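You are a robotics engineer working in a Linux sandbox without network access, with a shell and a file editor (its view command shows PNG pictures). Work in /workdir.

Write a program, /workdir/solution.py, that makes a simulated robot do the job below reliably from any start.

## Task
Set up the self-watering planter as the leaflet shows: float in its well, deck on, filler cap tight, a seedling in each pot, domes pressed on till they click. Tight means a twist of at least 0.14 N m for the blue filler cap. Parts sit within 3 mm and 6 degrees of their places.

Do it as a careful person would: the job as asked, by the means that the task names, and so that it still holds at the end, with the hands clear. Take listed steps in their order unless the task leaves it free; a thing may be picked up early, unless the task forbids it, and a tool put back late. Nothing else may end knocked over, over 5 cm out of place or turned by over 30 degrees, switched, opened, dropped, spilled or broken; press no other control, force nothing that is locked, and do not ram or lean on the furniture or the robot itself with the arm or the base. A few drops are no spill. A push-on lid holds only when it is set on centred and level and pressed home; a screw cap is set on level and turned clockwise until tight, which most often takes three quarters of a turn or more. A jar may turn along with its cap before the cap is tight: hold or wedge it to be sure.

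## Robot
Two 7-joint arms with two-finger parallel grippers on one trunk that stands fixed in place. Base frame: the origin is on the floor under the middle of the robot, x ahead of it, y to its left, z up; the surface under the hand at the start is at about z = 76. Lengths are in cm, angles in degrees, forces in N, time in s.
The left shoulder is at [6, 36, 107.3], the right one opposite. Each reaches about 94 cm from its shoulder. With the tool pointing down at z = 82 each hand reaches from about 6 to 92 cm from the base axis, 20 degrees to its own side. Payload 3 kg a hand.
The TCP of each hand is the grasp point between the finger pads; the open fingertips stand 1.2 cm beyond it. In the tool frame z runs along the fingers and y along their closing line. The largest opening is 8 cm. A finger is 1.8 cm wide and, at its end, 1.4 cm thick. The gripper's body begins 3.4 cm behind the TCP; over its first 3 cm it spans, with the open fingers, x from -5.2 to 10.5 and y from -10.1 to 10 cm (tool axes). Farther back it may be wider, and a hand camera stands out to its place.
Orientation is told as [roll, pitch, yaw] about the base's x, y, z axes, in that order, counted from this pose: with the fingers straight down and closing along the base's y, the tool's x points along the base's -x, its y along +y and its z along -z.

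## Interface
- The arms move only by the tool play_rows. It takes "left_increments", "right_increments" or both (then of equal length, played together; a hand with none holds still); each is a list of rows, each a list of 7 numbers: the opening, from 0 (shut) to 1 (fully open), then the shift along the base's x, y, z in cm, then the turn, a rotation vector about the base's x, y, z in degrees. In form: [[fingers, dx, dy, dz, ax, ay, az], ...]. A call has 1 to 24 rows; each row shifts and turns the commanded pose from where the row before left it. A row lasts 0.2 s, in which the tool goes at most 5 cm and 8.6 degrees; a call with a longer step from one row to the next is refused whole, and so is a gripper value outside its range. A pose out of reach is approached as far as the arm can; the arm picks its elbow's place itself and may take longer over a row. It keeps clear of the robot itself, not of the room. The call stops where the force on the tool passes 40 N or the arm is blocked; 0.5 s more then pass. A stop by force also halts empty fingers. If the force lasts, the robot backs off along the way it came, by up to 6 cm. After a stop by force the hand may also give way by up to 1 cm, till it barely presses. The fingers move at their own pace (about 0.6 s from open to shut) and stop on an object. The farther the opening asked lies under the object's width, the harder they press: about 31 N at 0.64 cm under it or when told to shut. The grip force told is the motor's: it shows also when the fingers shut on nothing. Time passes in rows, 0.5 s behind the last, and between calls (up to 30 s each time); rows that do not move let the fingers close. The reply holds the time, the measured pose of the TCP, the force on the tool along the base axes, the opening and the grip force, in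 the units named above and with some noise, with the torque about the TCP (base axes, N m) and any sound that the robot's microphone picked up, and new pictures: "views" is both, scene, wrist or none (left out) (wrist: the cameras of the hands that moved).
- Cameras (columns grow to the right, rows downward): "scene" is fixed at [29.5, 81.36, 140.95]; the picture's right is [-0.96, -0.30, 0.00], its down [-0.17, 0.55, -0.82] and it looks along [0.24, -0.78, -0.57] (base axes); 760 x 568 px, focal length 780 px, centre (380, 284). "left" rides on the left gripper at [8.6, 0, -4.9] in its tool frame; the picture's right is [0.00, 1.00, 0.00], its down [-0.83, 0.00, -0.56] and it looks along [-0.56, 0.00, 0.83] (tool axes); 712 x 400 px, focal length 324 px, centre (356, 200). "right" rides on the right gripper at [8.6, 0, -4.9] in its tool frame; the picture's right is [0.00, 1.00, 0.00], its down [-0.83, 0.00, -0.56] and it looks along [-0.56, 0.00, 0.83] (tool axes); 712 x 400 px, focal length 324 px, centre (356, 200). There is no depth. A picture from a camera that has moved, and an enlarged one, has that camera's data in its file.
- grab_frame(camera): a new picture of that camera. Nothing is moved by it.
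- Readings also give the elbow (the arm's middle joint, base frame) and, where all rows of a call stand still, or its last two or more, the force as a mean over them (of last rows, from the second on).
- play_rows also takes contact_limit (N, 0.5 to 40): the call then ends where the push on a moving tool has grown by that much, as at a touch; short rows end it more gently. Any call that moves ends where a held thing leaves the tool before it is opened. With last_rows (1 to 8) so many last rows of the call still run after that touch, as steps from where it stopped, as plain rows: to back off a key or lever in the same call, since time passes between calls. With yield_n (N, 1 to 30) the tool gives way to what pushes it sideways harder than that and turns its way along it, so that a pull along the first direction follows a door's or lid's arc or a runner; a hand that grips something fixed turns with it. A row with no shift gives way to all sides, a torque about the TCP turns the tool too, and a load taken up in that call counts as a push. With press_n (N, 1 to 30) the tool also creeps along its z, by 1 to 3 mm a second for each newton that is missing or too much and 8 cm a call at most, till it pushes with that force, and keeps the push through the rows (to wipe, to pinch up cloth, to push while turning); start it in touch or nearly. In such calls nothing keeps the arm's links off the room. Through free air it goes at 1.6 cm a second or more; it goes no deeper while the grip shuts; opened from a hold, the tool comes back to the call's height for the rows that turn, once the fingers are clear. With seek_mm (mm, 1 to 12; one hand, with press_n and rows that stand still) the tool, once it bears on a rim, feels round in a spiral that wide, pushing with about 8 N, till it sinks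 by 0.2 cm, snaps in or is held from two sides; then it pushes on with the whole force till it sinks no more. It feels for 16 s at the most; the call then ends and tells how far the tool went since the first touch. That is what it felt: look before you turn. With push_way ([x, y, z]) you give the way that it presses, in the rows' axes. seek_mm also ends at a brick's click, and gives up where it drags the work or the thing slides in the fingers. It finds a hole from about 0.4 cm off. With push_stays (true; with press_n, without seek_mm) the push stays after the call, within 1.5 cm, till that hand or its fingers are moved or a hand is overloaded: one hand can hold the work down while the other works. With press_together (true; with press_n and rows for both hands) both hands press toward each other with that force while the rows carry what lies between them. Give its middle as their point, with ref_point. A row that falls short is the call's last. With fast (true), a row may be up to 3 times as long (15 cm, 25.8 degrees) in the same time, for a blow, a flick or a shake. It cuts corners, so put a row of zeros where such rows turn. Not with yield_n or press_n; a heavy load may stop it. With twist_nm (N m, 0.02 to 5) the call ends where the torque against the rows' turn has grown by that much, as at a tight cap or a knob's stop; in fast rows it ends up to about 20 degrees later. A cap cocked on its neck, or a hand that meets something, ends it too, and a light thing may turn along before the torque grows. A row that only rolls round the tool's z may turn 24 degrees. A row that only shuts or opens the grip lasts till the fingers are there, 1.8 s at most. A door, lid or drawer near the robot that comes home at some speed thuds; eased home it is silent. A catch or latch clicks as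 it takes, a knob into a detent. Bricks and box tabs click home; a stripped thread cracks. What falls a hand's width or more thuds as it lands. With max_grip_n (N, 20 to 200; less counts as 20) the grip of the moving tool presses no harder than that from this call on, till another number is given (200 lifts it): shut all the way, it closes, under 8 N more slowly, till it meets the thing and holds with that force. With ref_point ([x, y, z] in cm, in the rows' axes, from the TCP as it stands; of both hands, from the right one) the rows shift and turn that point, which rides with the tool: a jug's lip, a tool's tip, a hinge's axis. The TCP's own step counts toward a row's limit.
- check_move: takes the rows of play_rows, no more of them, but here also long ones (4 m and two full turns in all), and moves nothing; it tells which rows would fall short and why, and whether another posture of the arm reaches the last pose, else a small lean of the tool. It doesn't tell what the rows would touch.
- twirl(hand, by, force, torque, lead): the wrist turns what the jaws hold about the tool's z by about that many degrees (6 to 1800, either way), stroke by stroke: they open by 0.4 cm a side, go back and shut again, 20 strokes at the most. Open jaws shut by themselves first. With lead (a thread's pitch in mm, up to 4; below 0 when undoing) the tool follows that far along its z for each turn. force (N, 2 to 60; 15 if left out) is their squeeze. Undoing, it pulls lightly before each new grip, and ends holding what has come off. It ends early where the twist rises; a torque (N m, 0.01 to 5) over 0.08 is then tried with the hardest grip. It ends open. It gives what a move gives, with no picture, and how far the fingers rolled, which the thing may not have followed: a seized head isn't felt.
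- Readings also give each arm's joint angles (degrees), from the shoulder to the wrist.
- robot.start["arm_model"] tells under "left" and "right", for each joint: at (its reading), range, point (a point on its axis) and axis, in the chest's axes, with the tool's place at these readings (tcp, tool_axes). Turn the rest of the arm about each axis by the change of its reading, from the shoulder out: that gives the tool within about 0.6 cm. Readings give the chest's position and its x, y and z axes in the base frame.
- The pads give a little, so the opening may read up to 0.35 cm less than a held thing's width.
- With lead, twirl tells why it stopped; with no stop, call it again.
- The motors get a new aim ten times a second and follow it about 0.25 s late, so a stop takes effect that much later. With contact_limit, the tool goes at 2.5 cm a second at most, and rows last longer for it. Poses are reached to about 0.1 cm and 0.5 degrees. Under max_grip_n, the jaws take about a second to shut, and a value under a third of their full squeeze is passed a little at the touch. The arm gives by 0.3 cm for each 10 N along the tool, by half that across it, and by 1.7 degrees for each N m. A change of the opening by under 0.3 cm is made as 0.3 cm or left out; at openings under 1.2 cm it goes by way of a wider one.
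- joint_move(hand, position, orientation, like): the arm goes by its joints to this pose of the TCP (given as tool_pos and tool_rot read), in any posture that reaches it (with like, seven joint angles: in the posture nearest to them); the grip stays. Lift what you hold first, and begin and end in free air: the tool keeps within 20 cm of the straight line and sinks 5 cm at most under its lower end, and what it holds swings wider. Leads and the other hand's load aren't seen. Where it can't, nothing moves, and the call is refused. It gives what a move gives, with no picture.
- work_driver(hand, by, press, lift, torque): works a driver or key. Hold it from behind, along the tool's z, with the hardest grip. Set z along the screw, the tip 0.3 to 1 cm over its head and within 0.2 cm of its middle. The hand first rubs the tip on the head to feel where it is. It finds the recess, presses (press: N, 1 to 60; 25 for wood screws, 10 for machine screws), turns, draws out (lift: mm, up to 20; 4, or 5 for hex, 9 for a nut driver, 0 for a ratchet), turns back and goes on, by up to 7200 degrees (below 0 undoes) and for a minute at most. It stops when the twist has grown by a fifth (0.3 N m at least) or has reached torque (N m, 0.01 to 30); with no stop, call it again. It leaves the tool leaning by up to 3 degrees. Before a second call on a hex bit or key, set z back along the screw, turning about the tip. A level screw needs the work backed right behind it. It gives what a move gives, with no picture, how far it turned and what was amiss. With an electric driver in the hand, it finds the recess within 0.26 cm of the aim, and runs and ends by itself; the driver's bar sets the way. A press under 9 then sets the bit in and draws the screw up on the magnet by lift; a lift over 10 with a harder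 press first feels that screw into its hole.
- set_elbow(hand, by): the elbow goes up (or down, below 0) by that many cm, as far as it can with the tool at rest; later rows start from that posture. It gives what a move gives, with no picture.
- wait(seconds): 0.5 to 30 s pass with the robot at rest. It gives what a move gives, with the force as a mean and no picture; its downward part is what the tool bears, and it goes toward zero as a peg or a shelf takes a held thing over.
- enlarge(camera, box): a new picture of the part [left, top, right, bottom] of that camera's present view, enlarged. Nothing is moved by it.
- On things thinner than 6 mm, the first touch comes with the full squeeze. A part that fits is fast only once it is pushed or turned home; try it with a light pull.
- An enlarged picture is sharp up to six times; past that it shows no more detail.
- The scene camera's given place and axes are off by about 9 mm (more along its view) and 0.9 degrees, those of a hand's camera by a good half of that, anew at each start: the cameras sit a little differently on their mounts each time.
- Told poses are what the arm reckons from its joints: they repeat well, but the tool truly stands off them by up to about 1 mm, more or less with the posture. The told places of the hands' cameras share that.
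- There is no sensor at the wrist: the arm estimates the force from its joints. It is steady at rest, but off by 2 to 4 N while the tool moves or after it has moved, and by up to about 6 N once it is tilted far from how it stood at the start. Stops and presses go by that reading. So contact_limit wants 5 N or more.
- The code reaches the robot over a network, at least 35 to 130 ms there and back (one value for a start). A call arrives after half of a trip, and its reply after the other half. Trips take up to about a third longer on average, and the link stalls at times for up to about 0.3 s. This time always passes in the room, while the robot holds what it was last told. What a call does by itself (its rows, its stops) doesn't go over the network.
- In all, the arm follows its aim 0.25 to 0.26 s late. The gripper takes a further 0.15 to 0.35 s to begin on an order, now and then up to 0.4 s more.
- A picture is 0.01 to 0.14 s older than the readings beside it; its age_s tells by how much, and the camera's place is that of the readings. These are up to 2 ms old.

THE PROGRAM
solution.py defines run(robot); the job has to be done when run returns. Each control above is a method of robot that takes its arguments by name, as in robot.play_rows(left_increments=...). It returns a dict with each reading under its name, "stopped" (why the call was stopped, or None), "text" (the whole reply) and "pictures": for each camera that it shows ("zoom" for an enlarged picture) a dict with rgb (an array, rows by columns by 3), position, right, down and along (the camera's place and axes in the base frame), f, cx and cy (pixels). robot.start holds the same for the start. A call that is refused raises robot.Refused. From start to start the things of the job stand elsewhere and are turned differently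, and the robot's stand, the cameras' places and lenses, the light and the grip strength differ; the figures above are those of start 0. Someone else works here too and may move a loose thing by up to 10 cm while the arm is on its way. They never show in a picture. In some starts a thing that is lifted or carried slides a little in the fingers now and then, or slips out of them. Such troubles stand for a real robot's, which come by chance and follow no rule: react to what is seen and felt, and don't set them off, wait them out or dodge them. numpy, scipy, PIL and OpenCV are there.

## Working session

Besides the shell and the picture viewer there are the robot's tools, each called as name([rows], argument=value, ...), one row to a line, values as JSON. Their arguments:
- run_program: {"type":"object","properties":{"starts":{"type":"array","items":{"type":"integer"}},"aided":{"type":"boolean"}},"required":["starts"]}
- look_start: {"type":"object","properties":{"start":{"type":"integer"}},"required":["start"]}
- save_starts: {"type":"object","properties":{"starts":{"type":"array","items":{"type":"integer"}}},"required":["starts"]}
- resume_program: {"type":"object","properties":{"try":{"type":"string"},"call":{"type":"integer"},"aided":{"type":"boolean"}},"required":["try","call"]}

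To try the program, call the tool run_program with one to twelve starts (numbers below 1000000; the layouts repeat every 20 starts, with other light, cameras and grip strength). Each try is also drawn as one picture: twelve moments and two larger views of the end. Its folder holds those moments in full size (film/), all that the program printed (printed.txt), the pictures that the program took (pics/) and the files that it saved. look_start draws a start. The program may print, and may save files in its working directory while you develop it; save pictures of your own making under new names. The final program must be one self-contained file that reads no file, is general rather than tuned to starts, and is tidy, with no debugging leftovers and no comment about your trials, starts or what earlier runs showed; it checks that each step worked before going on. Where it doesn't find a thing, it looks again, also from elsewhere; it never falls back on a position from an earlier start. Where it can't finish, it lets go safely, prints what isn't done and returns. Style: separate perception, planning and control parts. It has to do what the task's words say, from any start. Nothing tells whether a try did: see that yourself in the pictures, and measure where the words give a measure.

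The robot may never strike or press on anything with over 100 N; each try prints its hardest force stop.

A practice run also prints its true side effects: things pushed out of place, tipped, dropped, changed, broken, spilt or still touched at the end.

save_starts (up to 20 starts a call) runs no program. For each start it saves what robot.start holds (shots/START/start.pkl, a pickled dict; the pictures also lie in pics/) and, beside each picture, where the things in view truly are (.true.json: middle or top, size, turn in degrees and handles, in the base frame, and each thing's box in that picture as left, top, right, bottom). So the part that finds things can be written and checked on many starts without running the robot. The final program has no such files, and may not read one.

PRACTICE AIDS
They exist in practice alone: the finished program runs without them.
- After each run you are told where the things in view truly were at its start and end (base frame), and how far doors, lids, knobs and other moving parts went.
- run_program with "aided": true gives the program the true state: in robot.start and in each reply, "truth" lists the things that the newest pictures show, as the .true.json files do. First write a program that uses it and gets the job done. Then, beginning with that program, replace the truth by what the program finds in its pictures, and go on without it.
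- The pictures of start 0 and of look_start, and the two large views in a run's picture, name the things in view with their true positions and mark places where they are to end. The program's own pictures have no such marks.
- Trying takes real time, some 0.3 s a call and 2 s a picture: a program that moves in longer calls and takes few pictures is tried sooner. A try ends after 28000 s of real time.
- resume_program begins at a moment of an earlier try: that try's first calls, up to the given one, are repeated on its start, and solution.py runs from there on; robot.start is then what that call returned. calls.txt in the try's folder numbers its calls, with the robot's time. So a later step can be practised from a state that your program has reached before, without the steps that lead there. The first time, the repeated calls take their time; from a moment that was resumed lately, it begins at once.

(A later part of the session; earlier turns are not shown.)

```bash
cd /workdir && cat src/00_geometry.py src/10_parts.py src/20_views.py src/22_fit.py
```

```text
"""Set up the self-watering planter: float, deck, filler cap, pots, seedlings, domes.

Parts of this file, in order: geometry, part models, perception, planning, control, the job.
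Lengths are in cm, angles in degrees, forces in N, all in the robot's base frame unless said otherwise.
"""
import itertools
from functools import partial

import cv2
import numpy as np
from scipy import ndimage
from scipy.linalg import block_diag
from scipy.spatial.transform import Rotation

# ======================================================================================================
# Geometry
# ======================================================================================================

EX, EY, EZ = np.eye(3)
TOOL_DOWN = np.diag([-1.0, 1.0, -1.0])
HANDS = ("left", "right")
SIDE = {"left": 1, "right": -1}


def norm(v, axis=-1):
    return np.linalg.norm(v, axis=axis)


def unit(v):
    v = np.asarray(v, float)
    return v / np.maximum(norm(v), 1e-9)[..., None]


def wrap(angle):
    return (angle + 180.0) % 360.0 - 180.0


def turn(vector):
    """Rotation matrix (or matrices) of a rotation vector in degrees."""
    return Rotation.from_rotvec(np.array(vector, float), degrees=True).as_matrix()


def turn_vector(matrix):
    return Rotation.from_matrix(matrix).as_rotvec(degrees=True)


def angle_between(a, b):
    return np.degrees(np.arccos(np.clip(np.sum(unit(a) * unit(b), axis=-1), -1, 1)))


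def swing(a, b):
    """The shortest rotation vector that takes direction a to direction b."""
    axis = np.cross(a, b) + 1e-9 * EX
    return unit(axis) * angle_between(a, b)[..., None]


def tool_rotation(yaw, lean=0.0):
    """Tool pointing down, turned by yaw; a positive lean lowers the camera's side."""
    return turn(yaw * EZ) @ turn(-lean * EY) @ TOOL_DOWN


def grid(*axes):
    return np.stack(np.meshgrid(*axes, indexing="ij"), axis=-1).reshape(-1, len(axes)).astype(float)


def span(half, step):
    """Evenly spaced values around zero."""
    n = int(round(half / step))
    return np.arange(-n, n + 1) * step


def box_distance(points, low, high):
    d = np.maximum(np.asarray(low, np.float32) - points, points - np.asarray(high, np.float32))
    return norm(np.maximum(d, 0)) + np.minimum(d.max(axis=-1), 0)


class Pose:
    """A place p and a rotation R, whose columns are the frame's axes."""

    def __init__(self, p=(0, 0, 0), R=None):
        self.p = np.array(p, float)
        self.R = np.eye(3) if R is None else np.array(R, float)

    def __matmul__(self, other):
        return Pose(self.p + self.R @ other.p, self.R @ other.R)

    def inverse(self):
        return Pose(-self.R.T @ self.p, self.R.T)

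    def to_world(self, points):
        return np.asarray(points) @ self.R.T + self.p

    def to_local(self, points):
        return (np.asarray(points) - self.p) @ self.R

    def shifted(self, by):
        return Pose(self.p + by, self.R)

    def along(self, distance):
        """Shifted along its own z."""
        return self.shifted(distance * self.axis)

    def aligned(self, axis):
        """Turned the shortest way till its z has that direction."""
        return Pose(self.p, turn(swing(self.axis, axis)) @ self.R)

    def off(self, other):
        """The distance and the angle to another pose."""
        return norm(self.p - other.p), norm(turn_vector(self.R @ other.R.T))

    def at_height(self, z):
        return Pose([self.p[0], self.p[1], z], self.R)

    @property
    def axis(self):
        return self.R[:, 2]

    @property
    def tilt(self):
        return float(angle_between(self.axis, EZ))

    @property
    def yaw(self):
        return float(np.degrees(np.arctan2(self.R[1, 0], self.R[0, 0])))


class Trouble(Exception):
    """A step went wrong in a way that a new look and a new try may mend."""


class Lost(Trouble):
    """A thing isn't where it was thought to be."""

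    def __init__(self, thing, message):
        super().__init__(message)
        self.thing = thing


# ======================================================================================================
# Part models: each in its own frame, z up, with the origin in the middle of its foot
# ======================================================================================================

def circle(radius, z, x=0.0, gap=0.35):
    """Points along a level circle, and its direction at each."""
    a = np.linspace(0, 2 * np.pi, max(10, int(2 * np.pi * radius / gap)), endpoint=False)
    return np.c_[x + radius * np.cos(a), radius * np.sin(a), z + 0 * a], np.c_[-np.sin(a), np.cos(a), 0 * a]


def line(a, b, gap=0.35):
    a, b = np.array(a, float), np.array(b, float)
    n = max(2, int(norm(b - a) / gap))
    return a + ((np.arange(n) + 0.5) / n)[:, None] * (b - a), np.tile(unit(b - a), (n, 1))


def rectangle(x, y, z, gap=0.7):
    corners = [(x, y, z), (-x, y, z), (-x, -y, z), (x, -y, z)]
    return joined(line(corners[i - 1], corners[i], gap) for i in range(4))


def joined(curves):
    return tuple(np.vstack(part) for part in zip(*curves))


def box_skin(low, high, gap):
    """Points over the faces of a box."""
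    points = grid(*(np.linspace(a, b, int(np.ceil((b - a) / gap)) + 1) for a, b in zip(low, high)))
    return points[box_distance(points, low, high) > -1e-3]


class Shape:
    """A box. Other shapes tell their own solid, edges and colours."""

    round = False

    def __init__(self, name, low, high):
        self.name, self.low, self.high = name, np.array(low, float), np.array(high, float)
        self.middle, self.height = (self.low + self.high) / 2, self.high[2]
        self.skin = box_skin(low, high, max(1.0, max(self.high - self.low) / 16))
        self.edges = rectangle(high[0], high[1], high[2])
        self.patches = []

    def distance(self, points):
        """Signed distance to the room that the thing takes up."""
        return box_distance(points, self.low, self.high)

    def opaque(self, points):
        return self.distance(points) < -0.03

    def curves(self, eye):
        return self.edges

    def hides(self, points, eye):
        """Which of the points the thing covers for that eye."""
        way = eye - points + 1e-9
        a, b = (self.low - points) / way, (self.high - points) / way
        enter, leave = np.minimum(a, b).max(axis=1).clip(0), np.maximum(a, b).min(axis=1).clip(max=1)
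        hit = enter < leave
        along = enter[hit, None] + (leave - enter)[hit, None] * np.linspace(0.1, 0.99, 20) ** 1.6
        hit[hit] = self.opaque(points[hit, None] + along[..., None] * way[hit, None]).any(axis=1)
        return hit

    def outline(self, eye):
        """The points and directions of the edges that show from there."""
        points, tangents = self.curves(eye)
        shown = ~self.hides(points, eye)
        return points[shown], tangents[shown]


class Turned(Shape):
    """A body of revolution, given by (radius, height) pairs."""

    round = True
    CELL, MARGIN = 0.025, 4.0

    def __init__(self, name, profile, rims, walls, patches, solid=None):
        self.radius, height = np.max(profile, axis=0)
        super().__init__(name, (-self.radius, -self.radius, 0), (self.radius, self.radius, height))
        inside = self.section(profile)
        self.distances = self.CELL * (ndimage.distance_transform_edt(~inside) - ndimage.distance_transform_edt(inside))
        self.solid = ndimage.binary_erosion(self.section(solid or profile), iterations=2, border_value=1)
        self.walls = walls
        self.edges = joined(circle(r, z) for r, z in rims)
        self.patches = [(colour, joined(circle(r, z, gap=0.8) for r, z in rings)[0]) for colour, rings in patches]
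        steps = [np.linspace(a, b, int(norm(np.subtract(b, a)) / 0.9) + 2) for a, b in zip(profile, profile[1:])]
        self.skin = joined(circle(r, z, gap=0.7) for r, z in np.unique(np.vstack(steps), axis=0) if r > 0)[0]

    def section(self, profile):
        size = np.array([self.height + 2 * self.MARGIN, self.radius + self.MARGIN]) / self.CELL
        corners = np.rint((np.array(profile) + [0, self.MARGIN]) / self.CELL).astype(np.int32)
        return cv2.fillPoly(np.zeros(size.astype(int), np.uint8), [corners], 1) > 0

    def look_up(self, table, points):
        row = np.rint((points[..., 2] + self.MARGIN) / self.CELL).astype(int)
        column = np.rint(np.hypot(points[..., 0], points[..., 1]) / self.CELL).astype(int)
        return table[row.clip(0, table.shape[0] - 1), column.clip(0, table.shape[1] - 1)]

    def distance(self, points):
        return np.maximum(self.look_up(self.distances, points), super().distance(points))

    def opaque(self, points):
        return self.look_up(self.solid, points)

    def curves(self, eye):
        curves = [self.edges]
        for (r0, z0), (r1, z1) in self.walls:
            grazing = (r0 + (r1 - r0) / (z1 - z0) * (eye[2] - z0)) / max(np.hypot(eye[0], eye[1]), 1e-6)
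            if abs(grazing) < 0.97:
                for a in np.arctan2(eye[1], eye[0]) + np.arccos(grazing) * np.array([1, -1]):
                    out = np.array([np.cos(a), np.sin(a), 0])
                    curves.append(line(r0 * out + z0 * EZ, r1 * out + z1 * EZ))
        return joined(curves)


class Trough(Shape):
    """An open box with rounded edges, a ledge for the deck along each long wall, and the float's well."""

    HALF, WALL, HEIGHT, FLOOR, ROUNDING = (13.49, 3.7), 0.47, 5.8, 0.4, 0.16
    LEDGE_Y, LEDGE_Z = 2.8, 5.27
    WELL_X, WELL_OUTER, WELL_INNER, WELL_TOP = 10.4, 1.26, 0.91, 3.41

    def __init__(self):
        (x, y), top = self.HALF, self.HEIGHT
        super().__init__("trough", (-x, -y, 0), (x, y, top))
        self.edges = joined([*(line((-12.5, at, self.LEDGE_Z), (12.5, at, self.LEDGE_Z), 1.2) for at in (-self.LEDGE_Y, self.LEDGE_Y)),
                             *(circle(r, self.WELL_TOP, self.WELL_X, 0.25) for r in (self.WELL_OUTER, self.WELL_INNER))])
        self.patches = [("white", grid(span(12, 2), (-3, 0, 3), (top,))),
                        ("not white", rectangle(x + 3.5, y + 4, 2.0, 3.0)[0])]

    def curves(self, eye):
        """A rounded edge shows sharply only where the sight line grazes it."""
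        curves, r = [self.edges], self.ROUNDING
        for (out, along, half, length), side in itertools.product(((EX, EY, *self.HALF), (EY, EX, *self.HALF[::-1])), (1, -1)):
            for inset, z, facing, up in ((r, self.HEIGHT - r, 1, 1), (self.WALL - r, self.HEIGHT - r, -1, 1), (r, r + 0.07, 1, -1)):
                axis = side * (half - inset) * out + z * EZ
                normal = unit(np.cross(eye - axis, along))
                normal = normal * np.sign(normal[2] * up)
                if (normal @ out) * side * facing > -0.05:
                    point, reach = axis + r * normal, (length - 0.6) * along
                    curves.append(line(point - reach, point + reach, 0.03 * length + 0.2))
        return joined(curves)

    def opaque(self, points):
        return self.distance(points) < -0.09

    def distance(self, points):
        x, y = np.subtract(self.HALF, self.WALL)
        hollow = np.minimum(box_distance(points, (-x, -y, self.LEDGE_Z), (x, y, 99)),
                            box_distance(points, (-x, -self.LEDGE_Y, self.FLOOR), (x, self.LEDGE_Y, 99)))
        walls = np.maximum(super().distance(points), -hollow)
        out = np.hypot(points[..., 0] - self.WELL_X, points[..., 1])
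        well = np.maximum(np.maximum(out - self.WELL_OUTER, self.WELL_INNER - out), points[..., 2] - self.WELL_TOP)
        return np.minimum(walls, np.maximum(well, -points[..., 2]))


class Deck(Shape):
    HALF, THICKNESS = (12.9, 3.1), 0.5
    HOLES_X, HOLE = (-8.8, -2.4, 4.0), 2.1
    NECK_X, NECK_OUTER, NECK_INNER, NECK_TOP = 10.4, 1.28, 0.94, 2.12

    def __init__(self):
        (x, y), top = self.HALF, self.THICKNESS
        super().__init__("deck", (-x, -y, 0), (x, y, self.NECK_TOP))
        self.skin = np.vstack([box_skin((-x, -y, 0), (x, y, top), 1.3),
                               circle(self.NECK_OUTER, self.NECK_TOP, self.NECK_X)[0]])
        self.edges = joined([rectangle(x, y, top), *(circle(self.HOLE, top, hole) for hole in self.HOLES_X),
                             circle(self.NECK_OUTER, self.NECK_TOP, self.NECK_X, 0.25),
                             circle(self.NECK_INNER, self.NECK_TOP, self.NECK_X, 0.25)])
        face = grid(span(12, 1.5), span(2.6, 1.3), (top,))
        self.patches = [("green", face[self.distance(face) < 0.05]),
                        ("not green", rectangle(x + 1.5, y + 1.5, top, 2.5)[0]),
                        ("not green", joined(circle(0.8, top, hole) for hole in self.HOLES_X)[0])]

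    def distance(self, points):
        x, y = self.HALF
        plate = box_distance(points, (-x, -y, 0), (x, y, self.THICKNESS))
        holes = np.min([np.hypot(points[..., 0] - hole, points[..., 1]) for hole in self.HOLES_X], axis=0)
        out = np.hypot(points[..., 0] - self.NECK_X, points[..., 1])
        neck = np.maximum(out - self.NECK_OUTER, abs(points[..., 2] - self.NECK_TOP / 2) - self.NECK_TOP / 2)
        return np.maximum(np.minimum(plate, neck), np.maximum(self.HOLE - holes, self.NECK_INNER - out))


class Board(Shape):
    HALF, THICKNESS, RIM = (30.0, 10.0), 1.1, 0.22

    def __init__(self):
        (x, y), top = self.HALF, self.THICKNESS
        super().__init__("work board", (-x, -y, 0), (x, y, top))
        self.edges = rectangle(x - self.RIM, y - self.RIM, top)
        inside, around = rectangle(x - 1.2, y - 1.2, top, 3.0)[0], rectangle(x + 1.2, y + 1.2, top, 3.0)[0]
        self.patches = [("grey blue", inside), ("not wood", inside), ("not grey blue", around)]


class Leaflet(Shape):
    """A sheet that leans back on a prop: its foot along x at -y, its top edge at RIDGE_Y."""

    HALF, HEIGHT, RIDGE_Y = (21.0, 9.65), 26.5, 5.4

    def __init__(self):
        (x, y), top = self.HALF, self.HEIGHT
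        super().__init__("leaflet", (-x, -y, 0), (x, y, top))
        corners = [(x, -y, 0), (-x, -y, 0), (-x, self.RIDGE_Y, top), (x, self.RIDGE_Y, top)]
        self.edges = joined(line(corners[i - 1], corners[i], 1.0) for i in range(4))
        face = grid(span(19, 3.8), np.linspace(0.04, 0.8, 8))
        around = np.vstack([grid((-23, 23), np.linspace(0.04, 0.8, 8)), grid(span(19, 2.4), (-0.08,))])
        self.patches = [(colour, np.c_[at[:, 0], (y + self.RIDGE_Y) * at[:, 1] - y, top * at[:, 1]])
                        for colour, at in (("white", face), ("not white", around))]

    def distance(self, points):
        y = self.HALF[1]
        face = (points + y * EY) @ unit([0, -self.HEIGHT, y + self.RIDGE_Y])
        return np.maximum(face, super().distance(points))


TROUGH, DECK, BOARD, LEAFLET = Trough(), Deck(), Board(), Leaflet()

FLOAT = Turned("float",
               profile=[(0, 0), (0.85, 0), (0.85, 2.25), (0.19, 2.25), (0.19, 4.67), (0.4, 4.67), (0.4, 5.6), (0, 5.6)],
               solid=[(0, 0.15), (0.85, 0.15), (0.85, 2.25), (0.19, 2.25), (0.19, 4.7), (0.39, 4.7), (0.39, 5.53), (0, 5.53)],
               rims=[(0.85, 0.15), (0.85, 2.25), (0.39, 4.69), (0.39, 5.53)],
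< truncated lines 360-473 >
...lf.cast = np.zeros(3, np.float32)

    def balance(self, view):
        """Takes the cast from the work board, which is the bluest of the pale surfaces."""
        pale = view.colour("pale", 1) > 0.9
        if pale.sum() > 500:
            logs = np.log(view.smooth(1)[pale] + 6)
            warm = logs[:, 0] - logs[:, 2]
            self.cast = np.median(logs[warm <= np.percentile(warm, 25)], axis=0) - BOARD_COLOUR
        view.maps.clear()


class View:
    """One picture of a hand's camera, and the measurements that are made in it."""

    DIRECTIONS = 8

    def __init__(self, camera, picture, tool, opening):
        axes = np.c_[picture["right"], picture["down"], picture["along"]]
        self.camera, self.tool = camera, tool
        self.told = Pose(picture["position"], Rotation.from_matrix(axes).as_matrix())
        self.f, self.centre = picture["f"], np.array([picture["cx"], picture["cy"]]) - 0.5
        self.rgb = np.asarray(picture["rgb"], np.uint8)[..., :3]
        self.size = np.array(self.rgb.shape[1::-1])
        self.fingers = [Thing(shape, tool @ Pose(side * opening / 2 * EY, np.diag([side, side, 1])))
                        for side in (1, -1) for shape in (FINGER, FINGER_ROOT)]
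        self.maps = {}

    @property
    def eye(self):
        return self.remembered(self.camera.mount, lambda: self.told @ self.camera.mount)

    def pixels(self, seen):
        """Pixels of points that are given in the camera's frame."""
        return self.f * seen[..., :2] / np.maximum(seen[..., 2:], 0.1) + self.centre

    def project(self, points):
        return self.pixels(self.eye.to_local(points))

    def scale(self, point):
        """Pixels to the centimetre at that point."""
        return self.f / max(self.eye.to_local(point)[2], 1.0)

    def shows(self, points, others=()):
        """Which points lie in the picture and are not covered by the fingers or by other things."""
        pixels, eye = self.project(points), self.eye.p
        shown = np.all((pixels > 3) & (pixels < self.size - 4), axis=-1)
        column, row = pixels[shown].astype(int).T
        by_fingers = not self.clear_of(self.fingers, 0)[row, column].all()
        for other in (*(self.fingers if by_fingers else ()), *others):
            if shown.any():
                shown[shown] = ~other.hides(points[shown], eye)
        return shown

    def outline(self, thing, others=()):
        """The thing's edge points that show, with their pixels and the edges' normals in the picture."""
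        points, tangents = thing.outline(self.eye.p)
        shown = self.shows(points, [other for other in others if other is not thing])
        if thing.shape.round:
            column, row = (self.project(points[shown]) / 4).astype(int).T
            shown[shown] = self.colour("leaf", 2)[row, column] < 0.15
        points, pixels = points[shown], self.project(points[shown])
        along = unit(self.project(points + 0.01 * tangents[shown]) - pixels)
        return points, pixels, np.c_[-along[:, 1], along[:, 0]]

    def remembered(self, key, make):
        if key not in self.maps:
            self.maps[key] = make()
        return self.maps[key]

    def smooth(self, level):
        """The picture, halved that many times."""
        if level == 0:
            return self.remembered(0, lambda: cv2.GaussianBlur(self.rgb.astype(np.float32), (0, 0), 0.7))
        return self.remembered(level, lambda: cv2.pyrDown(self.smooth(level - 1)))

    def edges_near(self, pixels, normals, reach):
        """How far along each normal the likeliest edge lies, within reach pixels, and whether there is one."""
        level = int(np.clip(np.log2(reach / 3), 0, 3))
        reach = reach / 2 ** level
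        steps = span(reach + 1, 0.5)
        along = np.c_[normals[:, 1], -normals[:, 0]]
        taps = []
        for aside in (-1.5, 0, 1.5):
            at = np.float32(pixels[:, None] / 2 ** level + steps[:, None] * normals[:, None] + aside * along[:, None])
            taps.append(cv2.remap(self.smooth(level), at, None, cv2.INTER_LINEAR, borderMode=cv2.BORDER_REPLICATE))
        colours = sum(taps) / 3
        slope = norm(colours[:, 2:] - colours[:, :-2])
        before, here, after = slope[:, :-2], slope[:, 1:-1], slope[:, 2:]
        contrast = here / (norm(colours[:, 2:-2]) + 20)
        straight = here > 0.6 * norm(taps[2] - taps[0])[:, 2:-2]
        peak = (here >= after) & (here > before) & (contrast > 0.02) & (here > np.clip(np.percentile(slope, 35), 1.2, 2.5)) & straight
        merit = peak * np.sqrt(contrast.clip(max=0.3)) * np.exp(-(steps[2:-2] / reach) ** 2)
        best = np.arange(len(pixels)), merit.argmax(axis=1)
        between = 0.25 * (before - after)[best] / np.minimum((before - 2 * here + after)[best], -1e-6)
        return (steps[2:-2][best[1]] + between) * 2 ** level, merit[best] > 0

    def edge_map(self, level):
        """For each pixel and direction, how near a clear edge of that direction lies (0 to 255)."""
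        def make():
            picture = self.smooth(level)
            dx, dy = (cv2.Sobel(picture, -1, *order) / (norm(picture)[..., None] + 25) / 8 for order in ((1, 0), (0, 1)))
            strongest = np.argmax(dx ** 2 + dy ** 2, axis=2)[..., None]
            dx, dy = (np.take_along_axis(d, strongest, 2)[..., 0] for d in (dx, dy))
            ridge = cv2.Canny(np.int16(dx * 1e4), np.int16(dy * 1e4), 100, 150, L2gradient=True) > 0
            power = dx ** 2 + dy ** 2
            clear, angle = ridge * power / (power + 0.025 ** 2), np.arctan2(dy, dx)
            layers = []
            for k in range(self.DIRECTIONS):
                layer = np.uint8(255 * clear * (4 * np.cos(2 * (angle - k * np.pi / self.DIRECTIONS)) - 2.5).clip(0, 1))
                wider = [np.uint8(share * cv2.dilate(layer, cv2.getStructuringElement(cv2.MORPH_ELLIPSE, (n, n))))
                         for n, share in ((3, 0.85), (5, 0.45))]
                layers.append(np.maximum.reduce([layer, *wider]))
            return np.stack(layers, axis=-1)
        return self.remembered(("edges", level), make)

    def cells(self, points, shifts, level):
        """Rows and columns, at that level, of the points under each of the shifts, and which lie in the picture."""
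        eye = self.eye
        x, y, z = np.float32(eye.to_local(points)).T[:, None] + np.float32(shifts @ eye.R).T[..., None]
        near = np.float32(self.f / 2 ** level) / np.maximum(z, 1)
        row, column = ((c * near + np.float32(o / 2 ** level + 0.5)).astype(np.int32) for c, o in zip((y, x), self.centre[::-1]))
        rows, columns = self.smooth(level).shape[:2]
        inside = (row >= 0) & (row < rows) & (column >= 0) & (column < columns)
        return row * inside, column * inside, inside

    def level_for(self, point, tolerance):
        return int(np.clip(np.rint(np.log2(tolerance * self.scale(point) / 1.5)), 0, 4))

    def edge_scores(self, thing, shifts, tolerance, others=(), most=90):
        """How well the thing's edges meet the picture's under each shift, and the number of points tried."""
        points, _, normals = self.outline(thing, others)
        every = len(points) // most + 1
        level = self.level_for(thing.middle, tolerance)
        direction = np.rint(np.arctan2(normals[::every, 1], normals[::every, 0]) / np.pi * self.DIRECTIONS).astype(int)
        row, column, inside = self.cells(points[::every], shifts, level)
        met = self.edge_map(level)[row, column, direction % self.DIRECTIONS] * inside
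        return met.sum(axis=1) * (every / 255), len(points)

    def hues(self):
        unclipped = ramp(self.smooth(0).min(axis=2, keepdims=True), 240, 215)
        r, g, b = np.moveaxis(np.log(self.smooth(0) + 6) - self.camera.cast * unclipped, 2, 0)
        return dict(red=r - g, blue=b - g, warm=r - b, purple=r + b - 2 * g, light=g, whiteness=np.minimum(r, b))

    def colour(self, name, level, scale=8.0):
        """How much each pixel looks like that colour, from 0 to 1; a line is judged at scale pixels to the cm."""
        if name.startswith("not "):
            return 1 - self.colour(name[4:], level, scale)
        width = 2 * int(0.6 * 1.3 ** np.rint(np.log(scale) / np.log(1.3))) + 1 if name == "white line" else 0

        def pyramid():
            hues = self.hues()
            if width:
                ridge = cv2.morphologyEx(hues["whiteness"], cv2.MORPH_TOPHAT, np.ones((width, width), np.uint8))
                likeness = cv2.dilate(ramp(ridge, 0.08, 0.22) * ramp(abs(hues["warm"]), 0.6, 0.4), np.ones((3, 3)))
            else:
                margins = [np.minimum(hues[measure] - low, high - hues[measure]) / (0.15 if measure == "light" else 0.04)
                           for measure, (low, high) in COLOURS[name].items()]
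                likeness = np.prod(ramp(np.array(margins), -1, 1), axis=0)
            levels = itertools.accumulate(range(3), lambda picture, _: cv2.pyrDown(picture), initial=likeness)
            return [np.uint8(255 * picture + 0.5) for picture in levels]
        return self.remembered((name, width), pyramid)[level] * np.float32(1 / 255)

    def colour_scores(self, thing, shifts, tolerance):
        """For each of the thing's colour patches and each shift: the summed likeness, and the share in view."""
        level = max(self.level_for(thing.middle, tolerance) - 1, 0)
        scores = []
        for name, points in thing.shape.patches:
            row, column, inside = self.cells(thing.pose.to_world(points), shifts, level)
            inside &= self.clear_of(self.fingers, level)[row, column]
            likeness = self.colour(name, level, self.scale(thing.middle))[row, column]
            scores.append([(likeness * inside).mean(axis=1), inside.mean(axis=1)])
        return np.array(scores)

    def clear_of(self, things, level):
        """The pixels on which none of those things shows."""
        def make():
            mask = np.ones(self.smooth(level).shape[:2], np.uint8)
            for thing in things:
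                seen = self.eye.to_local(thing.skin)
                corners = self.pixels(seen[seen[:, 2] > 1]) / 2 ** level
                if len(corners):
                    cv2.fillConvexPoly(mask, cv2.convexHull(np.int32(np.rint(corners))), 0)
            return mask > 0
        return self.remembered((level, *(thing.pose for thing in things)), make)


# ======================================================================================================
# Perception: exact places, by fitting the models' edges to the pictures
# ======================================================================================================

class Belief:
    """Where a thing is expected before it is measured: spreads in cm and degrees along the given axes."""

    def __init__(self, pose, shift=1.0, tilt=10.0, axes=np.eye(3)):
        self.pose = pose
        self.weights = np.kron(np.eye(2), axes.T) / np.r_[np.ones(3) * shift, np.ones(3) * tilt][:, None]

    def error(self, pose):
        return np.r_[pose.p - self.pose.p, turn_vector(pose.R @ self.pose.R.T)]


class Fit:
    """Moves things, and cameras on their mounts, till the things' edges lie on those in the pictures."""

    VIEW_SPREAD = 0.04

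    def __init__(self, things, views, others=(), beliefs=None, cameras=(), shifts=None):
        self.things, self.views, self.others, self.cameras = list(things), views, others, list(cameras)
        self.beliefs = beliefs or [Belief(thing.pose) for thing in things]
        self.shifts = np.zeros((len(views), 3)) if shifts is None else np.array(shifts)
        self.first_shift = 6 * (len(self.things) + len(self.cameras))

    def run(self, *reaches):
        for reach in reaches:
            self.step(reach)
        return self

    def measurements(self, reach):
        """Edge offsets in pixels, their slopes by all unknowns, and how far they were sought."""
        for (i, thing), (j, view) in itertools.product(enumerate(self.things), enumerate(self.views)):
            points, _, normals = view.outline(thing, self.others)
            if len(points) < 5:
                continue
            eye, sought = view.eye, max(reach * view.scale(thing.middle), 1.5)
            seen = eye.to_local(points + self.shifts[j])
            offsets, found = view.edges_near(view.pixels(seen), normals, sought)
            slope = view.f / seen[:, 2:] * np.c_[normals, -np.sum(normals * seen[:, :2], axis=1) / seen[:, 2]]
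            by_place = slope @ eye.R.T
            J = np.zeros((len(points), self.first_shift + self.shifts.size))
            J[:, 6 * i:6 * i + 6] = np.c_[by_place, np.radians(np.cross(points - thing.pose.p, by_place))]
            J[:, self.first_shift + 3 * j:][:, :3] = by_place
            if view.camera in self.cameras:
                k = 6 * (len(self.things) + self.cameras.index(view.camera))
                J[:, k:k + 6] = -np.c_[slope, np.radians(np.cross(seen, slope))]
            yield offsets[found], J[found], np.full(found.sum(), sought)

    def step(self, reach):
        found = list(self.measurements(reach))
        if not found:
            return
        offsets, J, sought = (np.concatenate(part) for part in zip(*found))
        beliefs = self.beliefs + [Belief(Pose(), 0.7, 0.7)] * len(self.cameras)
        poses = [thing.pose for thing in self.things] + [camera.mount for camera in self.cameras]
        stiffness = block_diag(*(b.weights.T @ b.weights for b in beliefs), np.eye(self.shifts.size) / self.VIEW_SPREAD ** 2)
        error = np.concatenate([b.error(pose) for b, pose in zip(beliefs, poses)] + [self.shifts.ravel()])
        change = np.zeros(J.shape[1])
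        for _ in range(4):
            weights = 1 / ((0.3 * sought) ** 2 + (offsets - J @ change) ** 2)
            weighted = J.T * weights
            change = np.linalg.solve(weighted @ J + stiffness, weighted @ offsets - stiffness @ error)
        changes = change[:self.first_shift].reshape(-1, 6)
        for thing, by in zip(self.things, changes):
            thing.pose = Pose(thing.pose.p + by[:3], turn(by[3:]) @ thing.pose.R)
        for camera, by in zip(self.cameras, changes[len(self.things):]):
            camera.mount = camera.mount @ Pose(by[:3], turn(by[3:]))
        self.shifts += change[self.first_shift:].reshape(-1, 3)

    def support(self, within=0.06):
        """The share of the edge points in view that have an edge of the picture right beside them."""
        hits = total = 0
        for thing, (view, shift) in itertools.product(self.things, zip(self.views, self.shifts)):
            points, _, normals = view.outline(thing, self.others)
            if len(points):
                near = max(within * view.scale(thing.middle), 0.8)
                offsets, found = view.edges_near(view.project(points + shift), normals, 2 * near)
                hits, total = hits + np.sum(found & (abs(offsets) < near)), total + len(points)
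        return hits / (total + 10)
```

```bash
cd /workdir && sed -n 218,302p src/10_parts.py; sed -n 1,36p src/20_views.py
```

```text
FLOAT = Turned("float",
               profile=[(0, 0), (0.85, 0), (0.85, 2.25), (0.19, 2.25), (0.19, 4.67), (0.4, 4.67), (0.4, 5.6), (0, 5.6)],
               solid=[(0, 0.15), (0.85, 0.15), (0.85, 2.25), (0.19, 2.25), (0.19, 4.7), (0.39, 4.7), (0.39, 5.53), (0, 5.53)],
               rims=[(0.85, 0.15), (0.85, 2.25), (0.39, 4.69), (0.39, 5.53)],
               walls=[((0.85, 0), (0.85, 2.25)), ((0.19, 2.25), (0.19, 4.67)), ((0.4, 4.67), (0.4, 5.6))],
               patches=[("red", [(0.1, 4.8), (0.1, 5.3), (0.01, 4.0)])])
CAP = Turned("filler cap",
             profile=[(0, 1.25), (1.35, 1.25), (1.35, 0), (1.65, 0), (1.65, 1.5), (0, 1.5)],
             solid=[(0, 0.07), (1.63, 0.07), (1.63, 1.43), (0, 1.43)],
             rims=[(1.635, 0.07), (1.63, 1.43)],
             walls=[((1.65, 0.1), (1.65, 1.3))],
             patches=[("blue", [(0.4, 1.5), (1.2, 1.5)])])
POT = Turned("pot",
             profile=[(0, 0), (1.64, 0), (2.08, 3), (2.35, 3), (2.35, 4), (1.83, 4), (1.42, 0.4), (0, 0.4)],
             rims=[(1.64, 0), (2.35, 3), (2.35, 4), (1.83, 4)],
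             walls=[((1.64, 0), (2.08, 3)), ((2.35, 3), (2.35, 4))],
             patches=[("clay", [(2.1, 4), (2.1, 3.3), (1.6, 1.8), (1.3, 0.5)])])
PLUG = Turned("seedling",
              profile=[(0, 0), (1.3, 0), (1.65, 3.5), (1.65, 4.5), (1.3, 5.5), (1.3, 6.6), (0, 6.6)],
              solid=[(0, 0), (1.3, 0), (1.65, 3.5), (1.65, 4.5), (0.1, 4.5), (0.1, 5.8), (1, 5.9), (1, 6.4), (0, 6.4)],
              rims=[(1.3, 0.14), (1.65, 4.49)],
              walls=[((1.3, 0), (1.65, 3.5)), ((1.65, 3.5), (1.65, 4.5))],
              patches=[("soil", [(0.9, 0.5), (1.1, 2.0), (1.2, 3.5)]), ("leaf", [(0.3, 6.1)])])
DOME = Turned("dome",
              profile=[(2.15, 0), (2.41, 0), (2.41, 0.5), (2.34, 3.0), (1.7, 3.9), (0.5, 4.45), (0.5, 4.7), (0, 4.7),
                       (0, 4.3), (1.6, 3.8), (2.15, 2.9)],
              solid=[(2.15, 0), (2.41, 0), (2.41, 0.5), (2.15, 0.5)],
              rims=[(2.14, 0), (2.42, 0), (2.42, 0.5), (2.14, 0.5), (0.5, 4.62)],
              walls=[((2.35, 1.2), (2.35, 2.9))],
              patches=[("white line", [(2.25, 0.25)]), ("white line", [(0.1, 4.6)])])


class Thing:
    """One thing on the table, where it was last seen, and how well its edges and all of it met the pictures."""

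    def __init__(self, shape, pose):
        self.shape, self.pose = shape, pose
        self.match = self.score = 0.0

    @property
    def name(self):
        return self.shape.name

    @property
    def middle(self):
        return self.pose.to_world(self.shape.middle)

    @property
    def skin(self):
        return self.pose.to_world(self.shape.skin)

    def distance(self, points):
        return self.shape.distance(self.pose.to_local(points))

    def outline(self, eye):
        points, tangents = self.shape.outline(self.pose.to_local(eye))
        return self.pose.to_world(points), tangents @ self.pose.R.T

    def move_to(self, pose):
        """Takes a new pose; a round thing keeps its turn about its axis, which can't be seen."""
        self.pose = Pose(pose.p, self.pose.R).aligned(pose.axis) if self.shape.round else pose

    def hides(self, points, eye):
        return self.shape.hides(self.pose.to_local(points), self.pose.to_local(eye))


class Assembly(Shape):
    """Things that move as one, in the frame of the first. Those in mute only cover the others' edges."""

    def __init__(self, things, mute):
        first = things[0]
        super().__init__("planter", first.shape.low, first.shape.high)
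        self.parts = [Thing(thing.shape, first.pose.inverse() @ thing.pose) for thing in things]
        self.patches, self.mute = first.shape.patches[1:], mute

    def outline(self, eye):
        curves = []
        for part in self.parts:
            if part.shape not in self.mute:
                points, tangents = part.outline(eye)
                hidden = np.any([other.hides(points, eye) & (other is not part) for other in self.parts], axis=0)
                curves.append((points[~hidden], tangents[~hidden]))
        return joined(curves)


# ======================================================================================================
# Perception: pictures
# ======================================================================================================

FINGER = Shape("finger", (-1.3, -0.1, -0.9), (1.3, 1.9, 1.5))
FINGER_ROOT = Shape("finger", (-1.5, 0.0, -4.0), (1.5, 3.2, -0.5))

# Ranges of the measures in View.hues, which are logarithms: ratios of the channels, and the brightness.
COLOURS = {
    "pale": dict(warm=(-0.4, 0.4), purple=(-0.2, 0.2), light=(4.6, 9)),
    "grey blue": dict(warm=(-0.3, -0.03), purple=(-0.17, 0.1), light=(4.2, 9)),
    "white": dict(warm=(-0.02, 0.35), purple=(-0.17, 0.15), light=(4.5, 9)),
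    "wood": dict(warm=(0.45, 1.7), purple=(-0.45, -0.06), light=(4.1, 9)),
    "blue": dict(red=(-9, -0.14), blue=(0.14, 9)),
    "green": dict(red=(-9, -0.12), blue=(-0.55, -0.04), purple=(-9, -0.22)),
    "leaf": dict(red=(-9, -0.12), blue=(-9, -0.5)),
    "red": dict(red=(0.7, 9), purple=(0.42, 9)),
    "clay": dict(red=(0.38, 1.0), purple=(0.0, 0.6), light=(3.2, 9)),
    "soil": dict(red=(0.0, 0.52), blue=(-0.55, 0.05), light=(0, 4.05)),
}
BOARD_COLOUR = np.array([5.06, 5.18, 5.22], np.float32)


def ramp(x, low, high):
    return np.clip((x - low) / (high - low), 0, 1)


class Camera:
    """What is learned about one hand's camera: how it truly sits on its mount, and its colour cast."""

    def __init__(self):
        self.mount = Pose()
        self.cast = np.zeros(3, np.float32)

    def balance(self, view):
        """Takes the cast from the work board, which is the bluest of the pale surfaces."""
```

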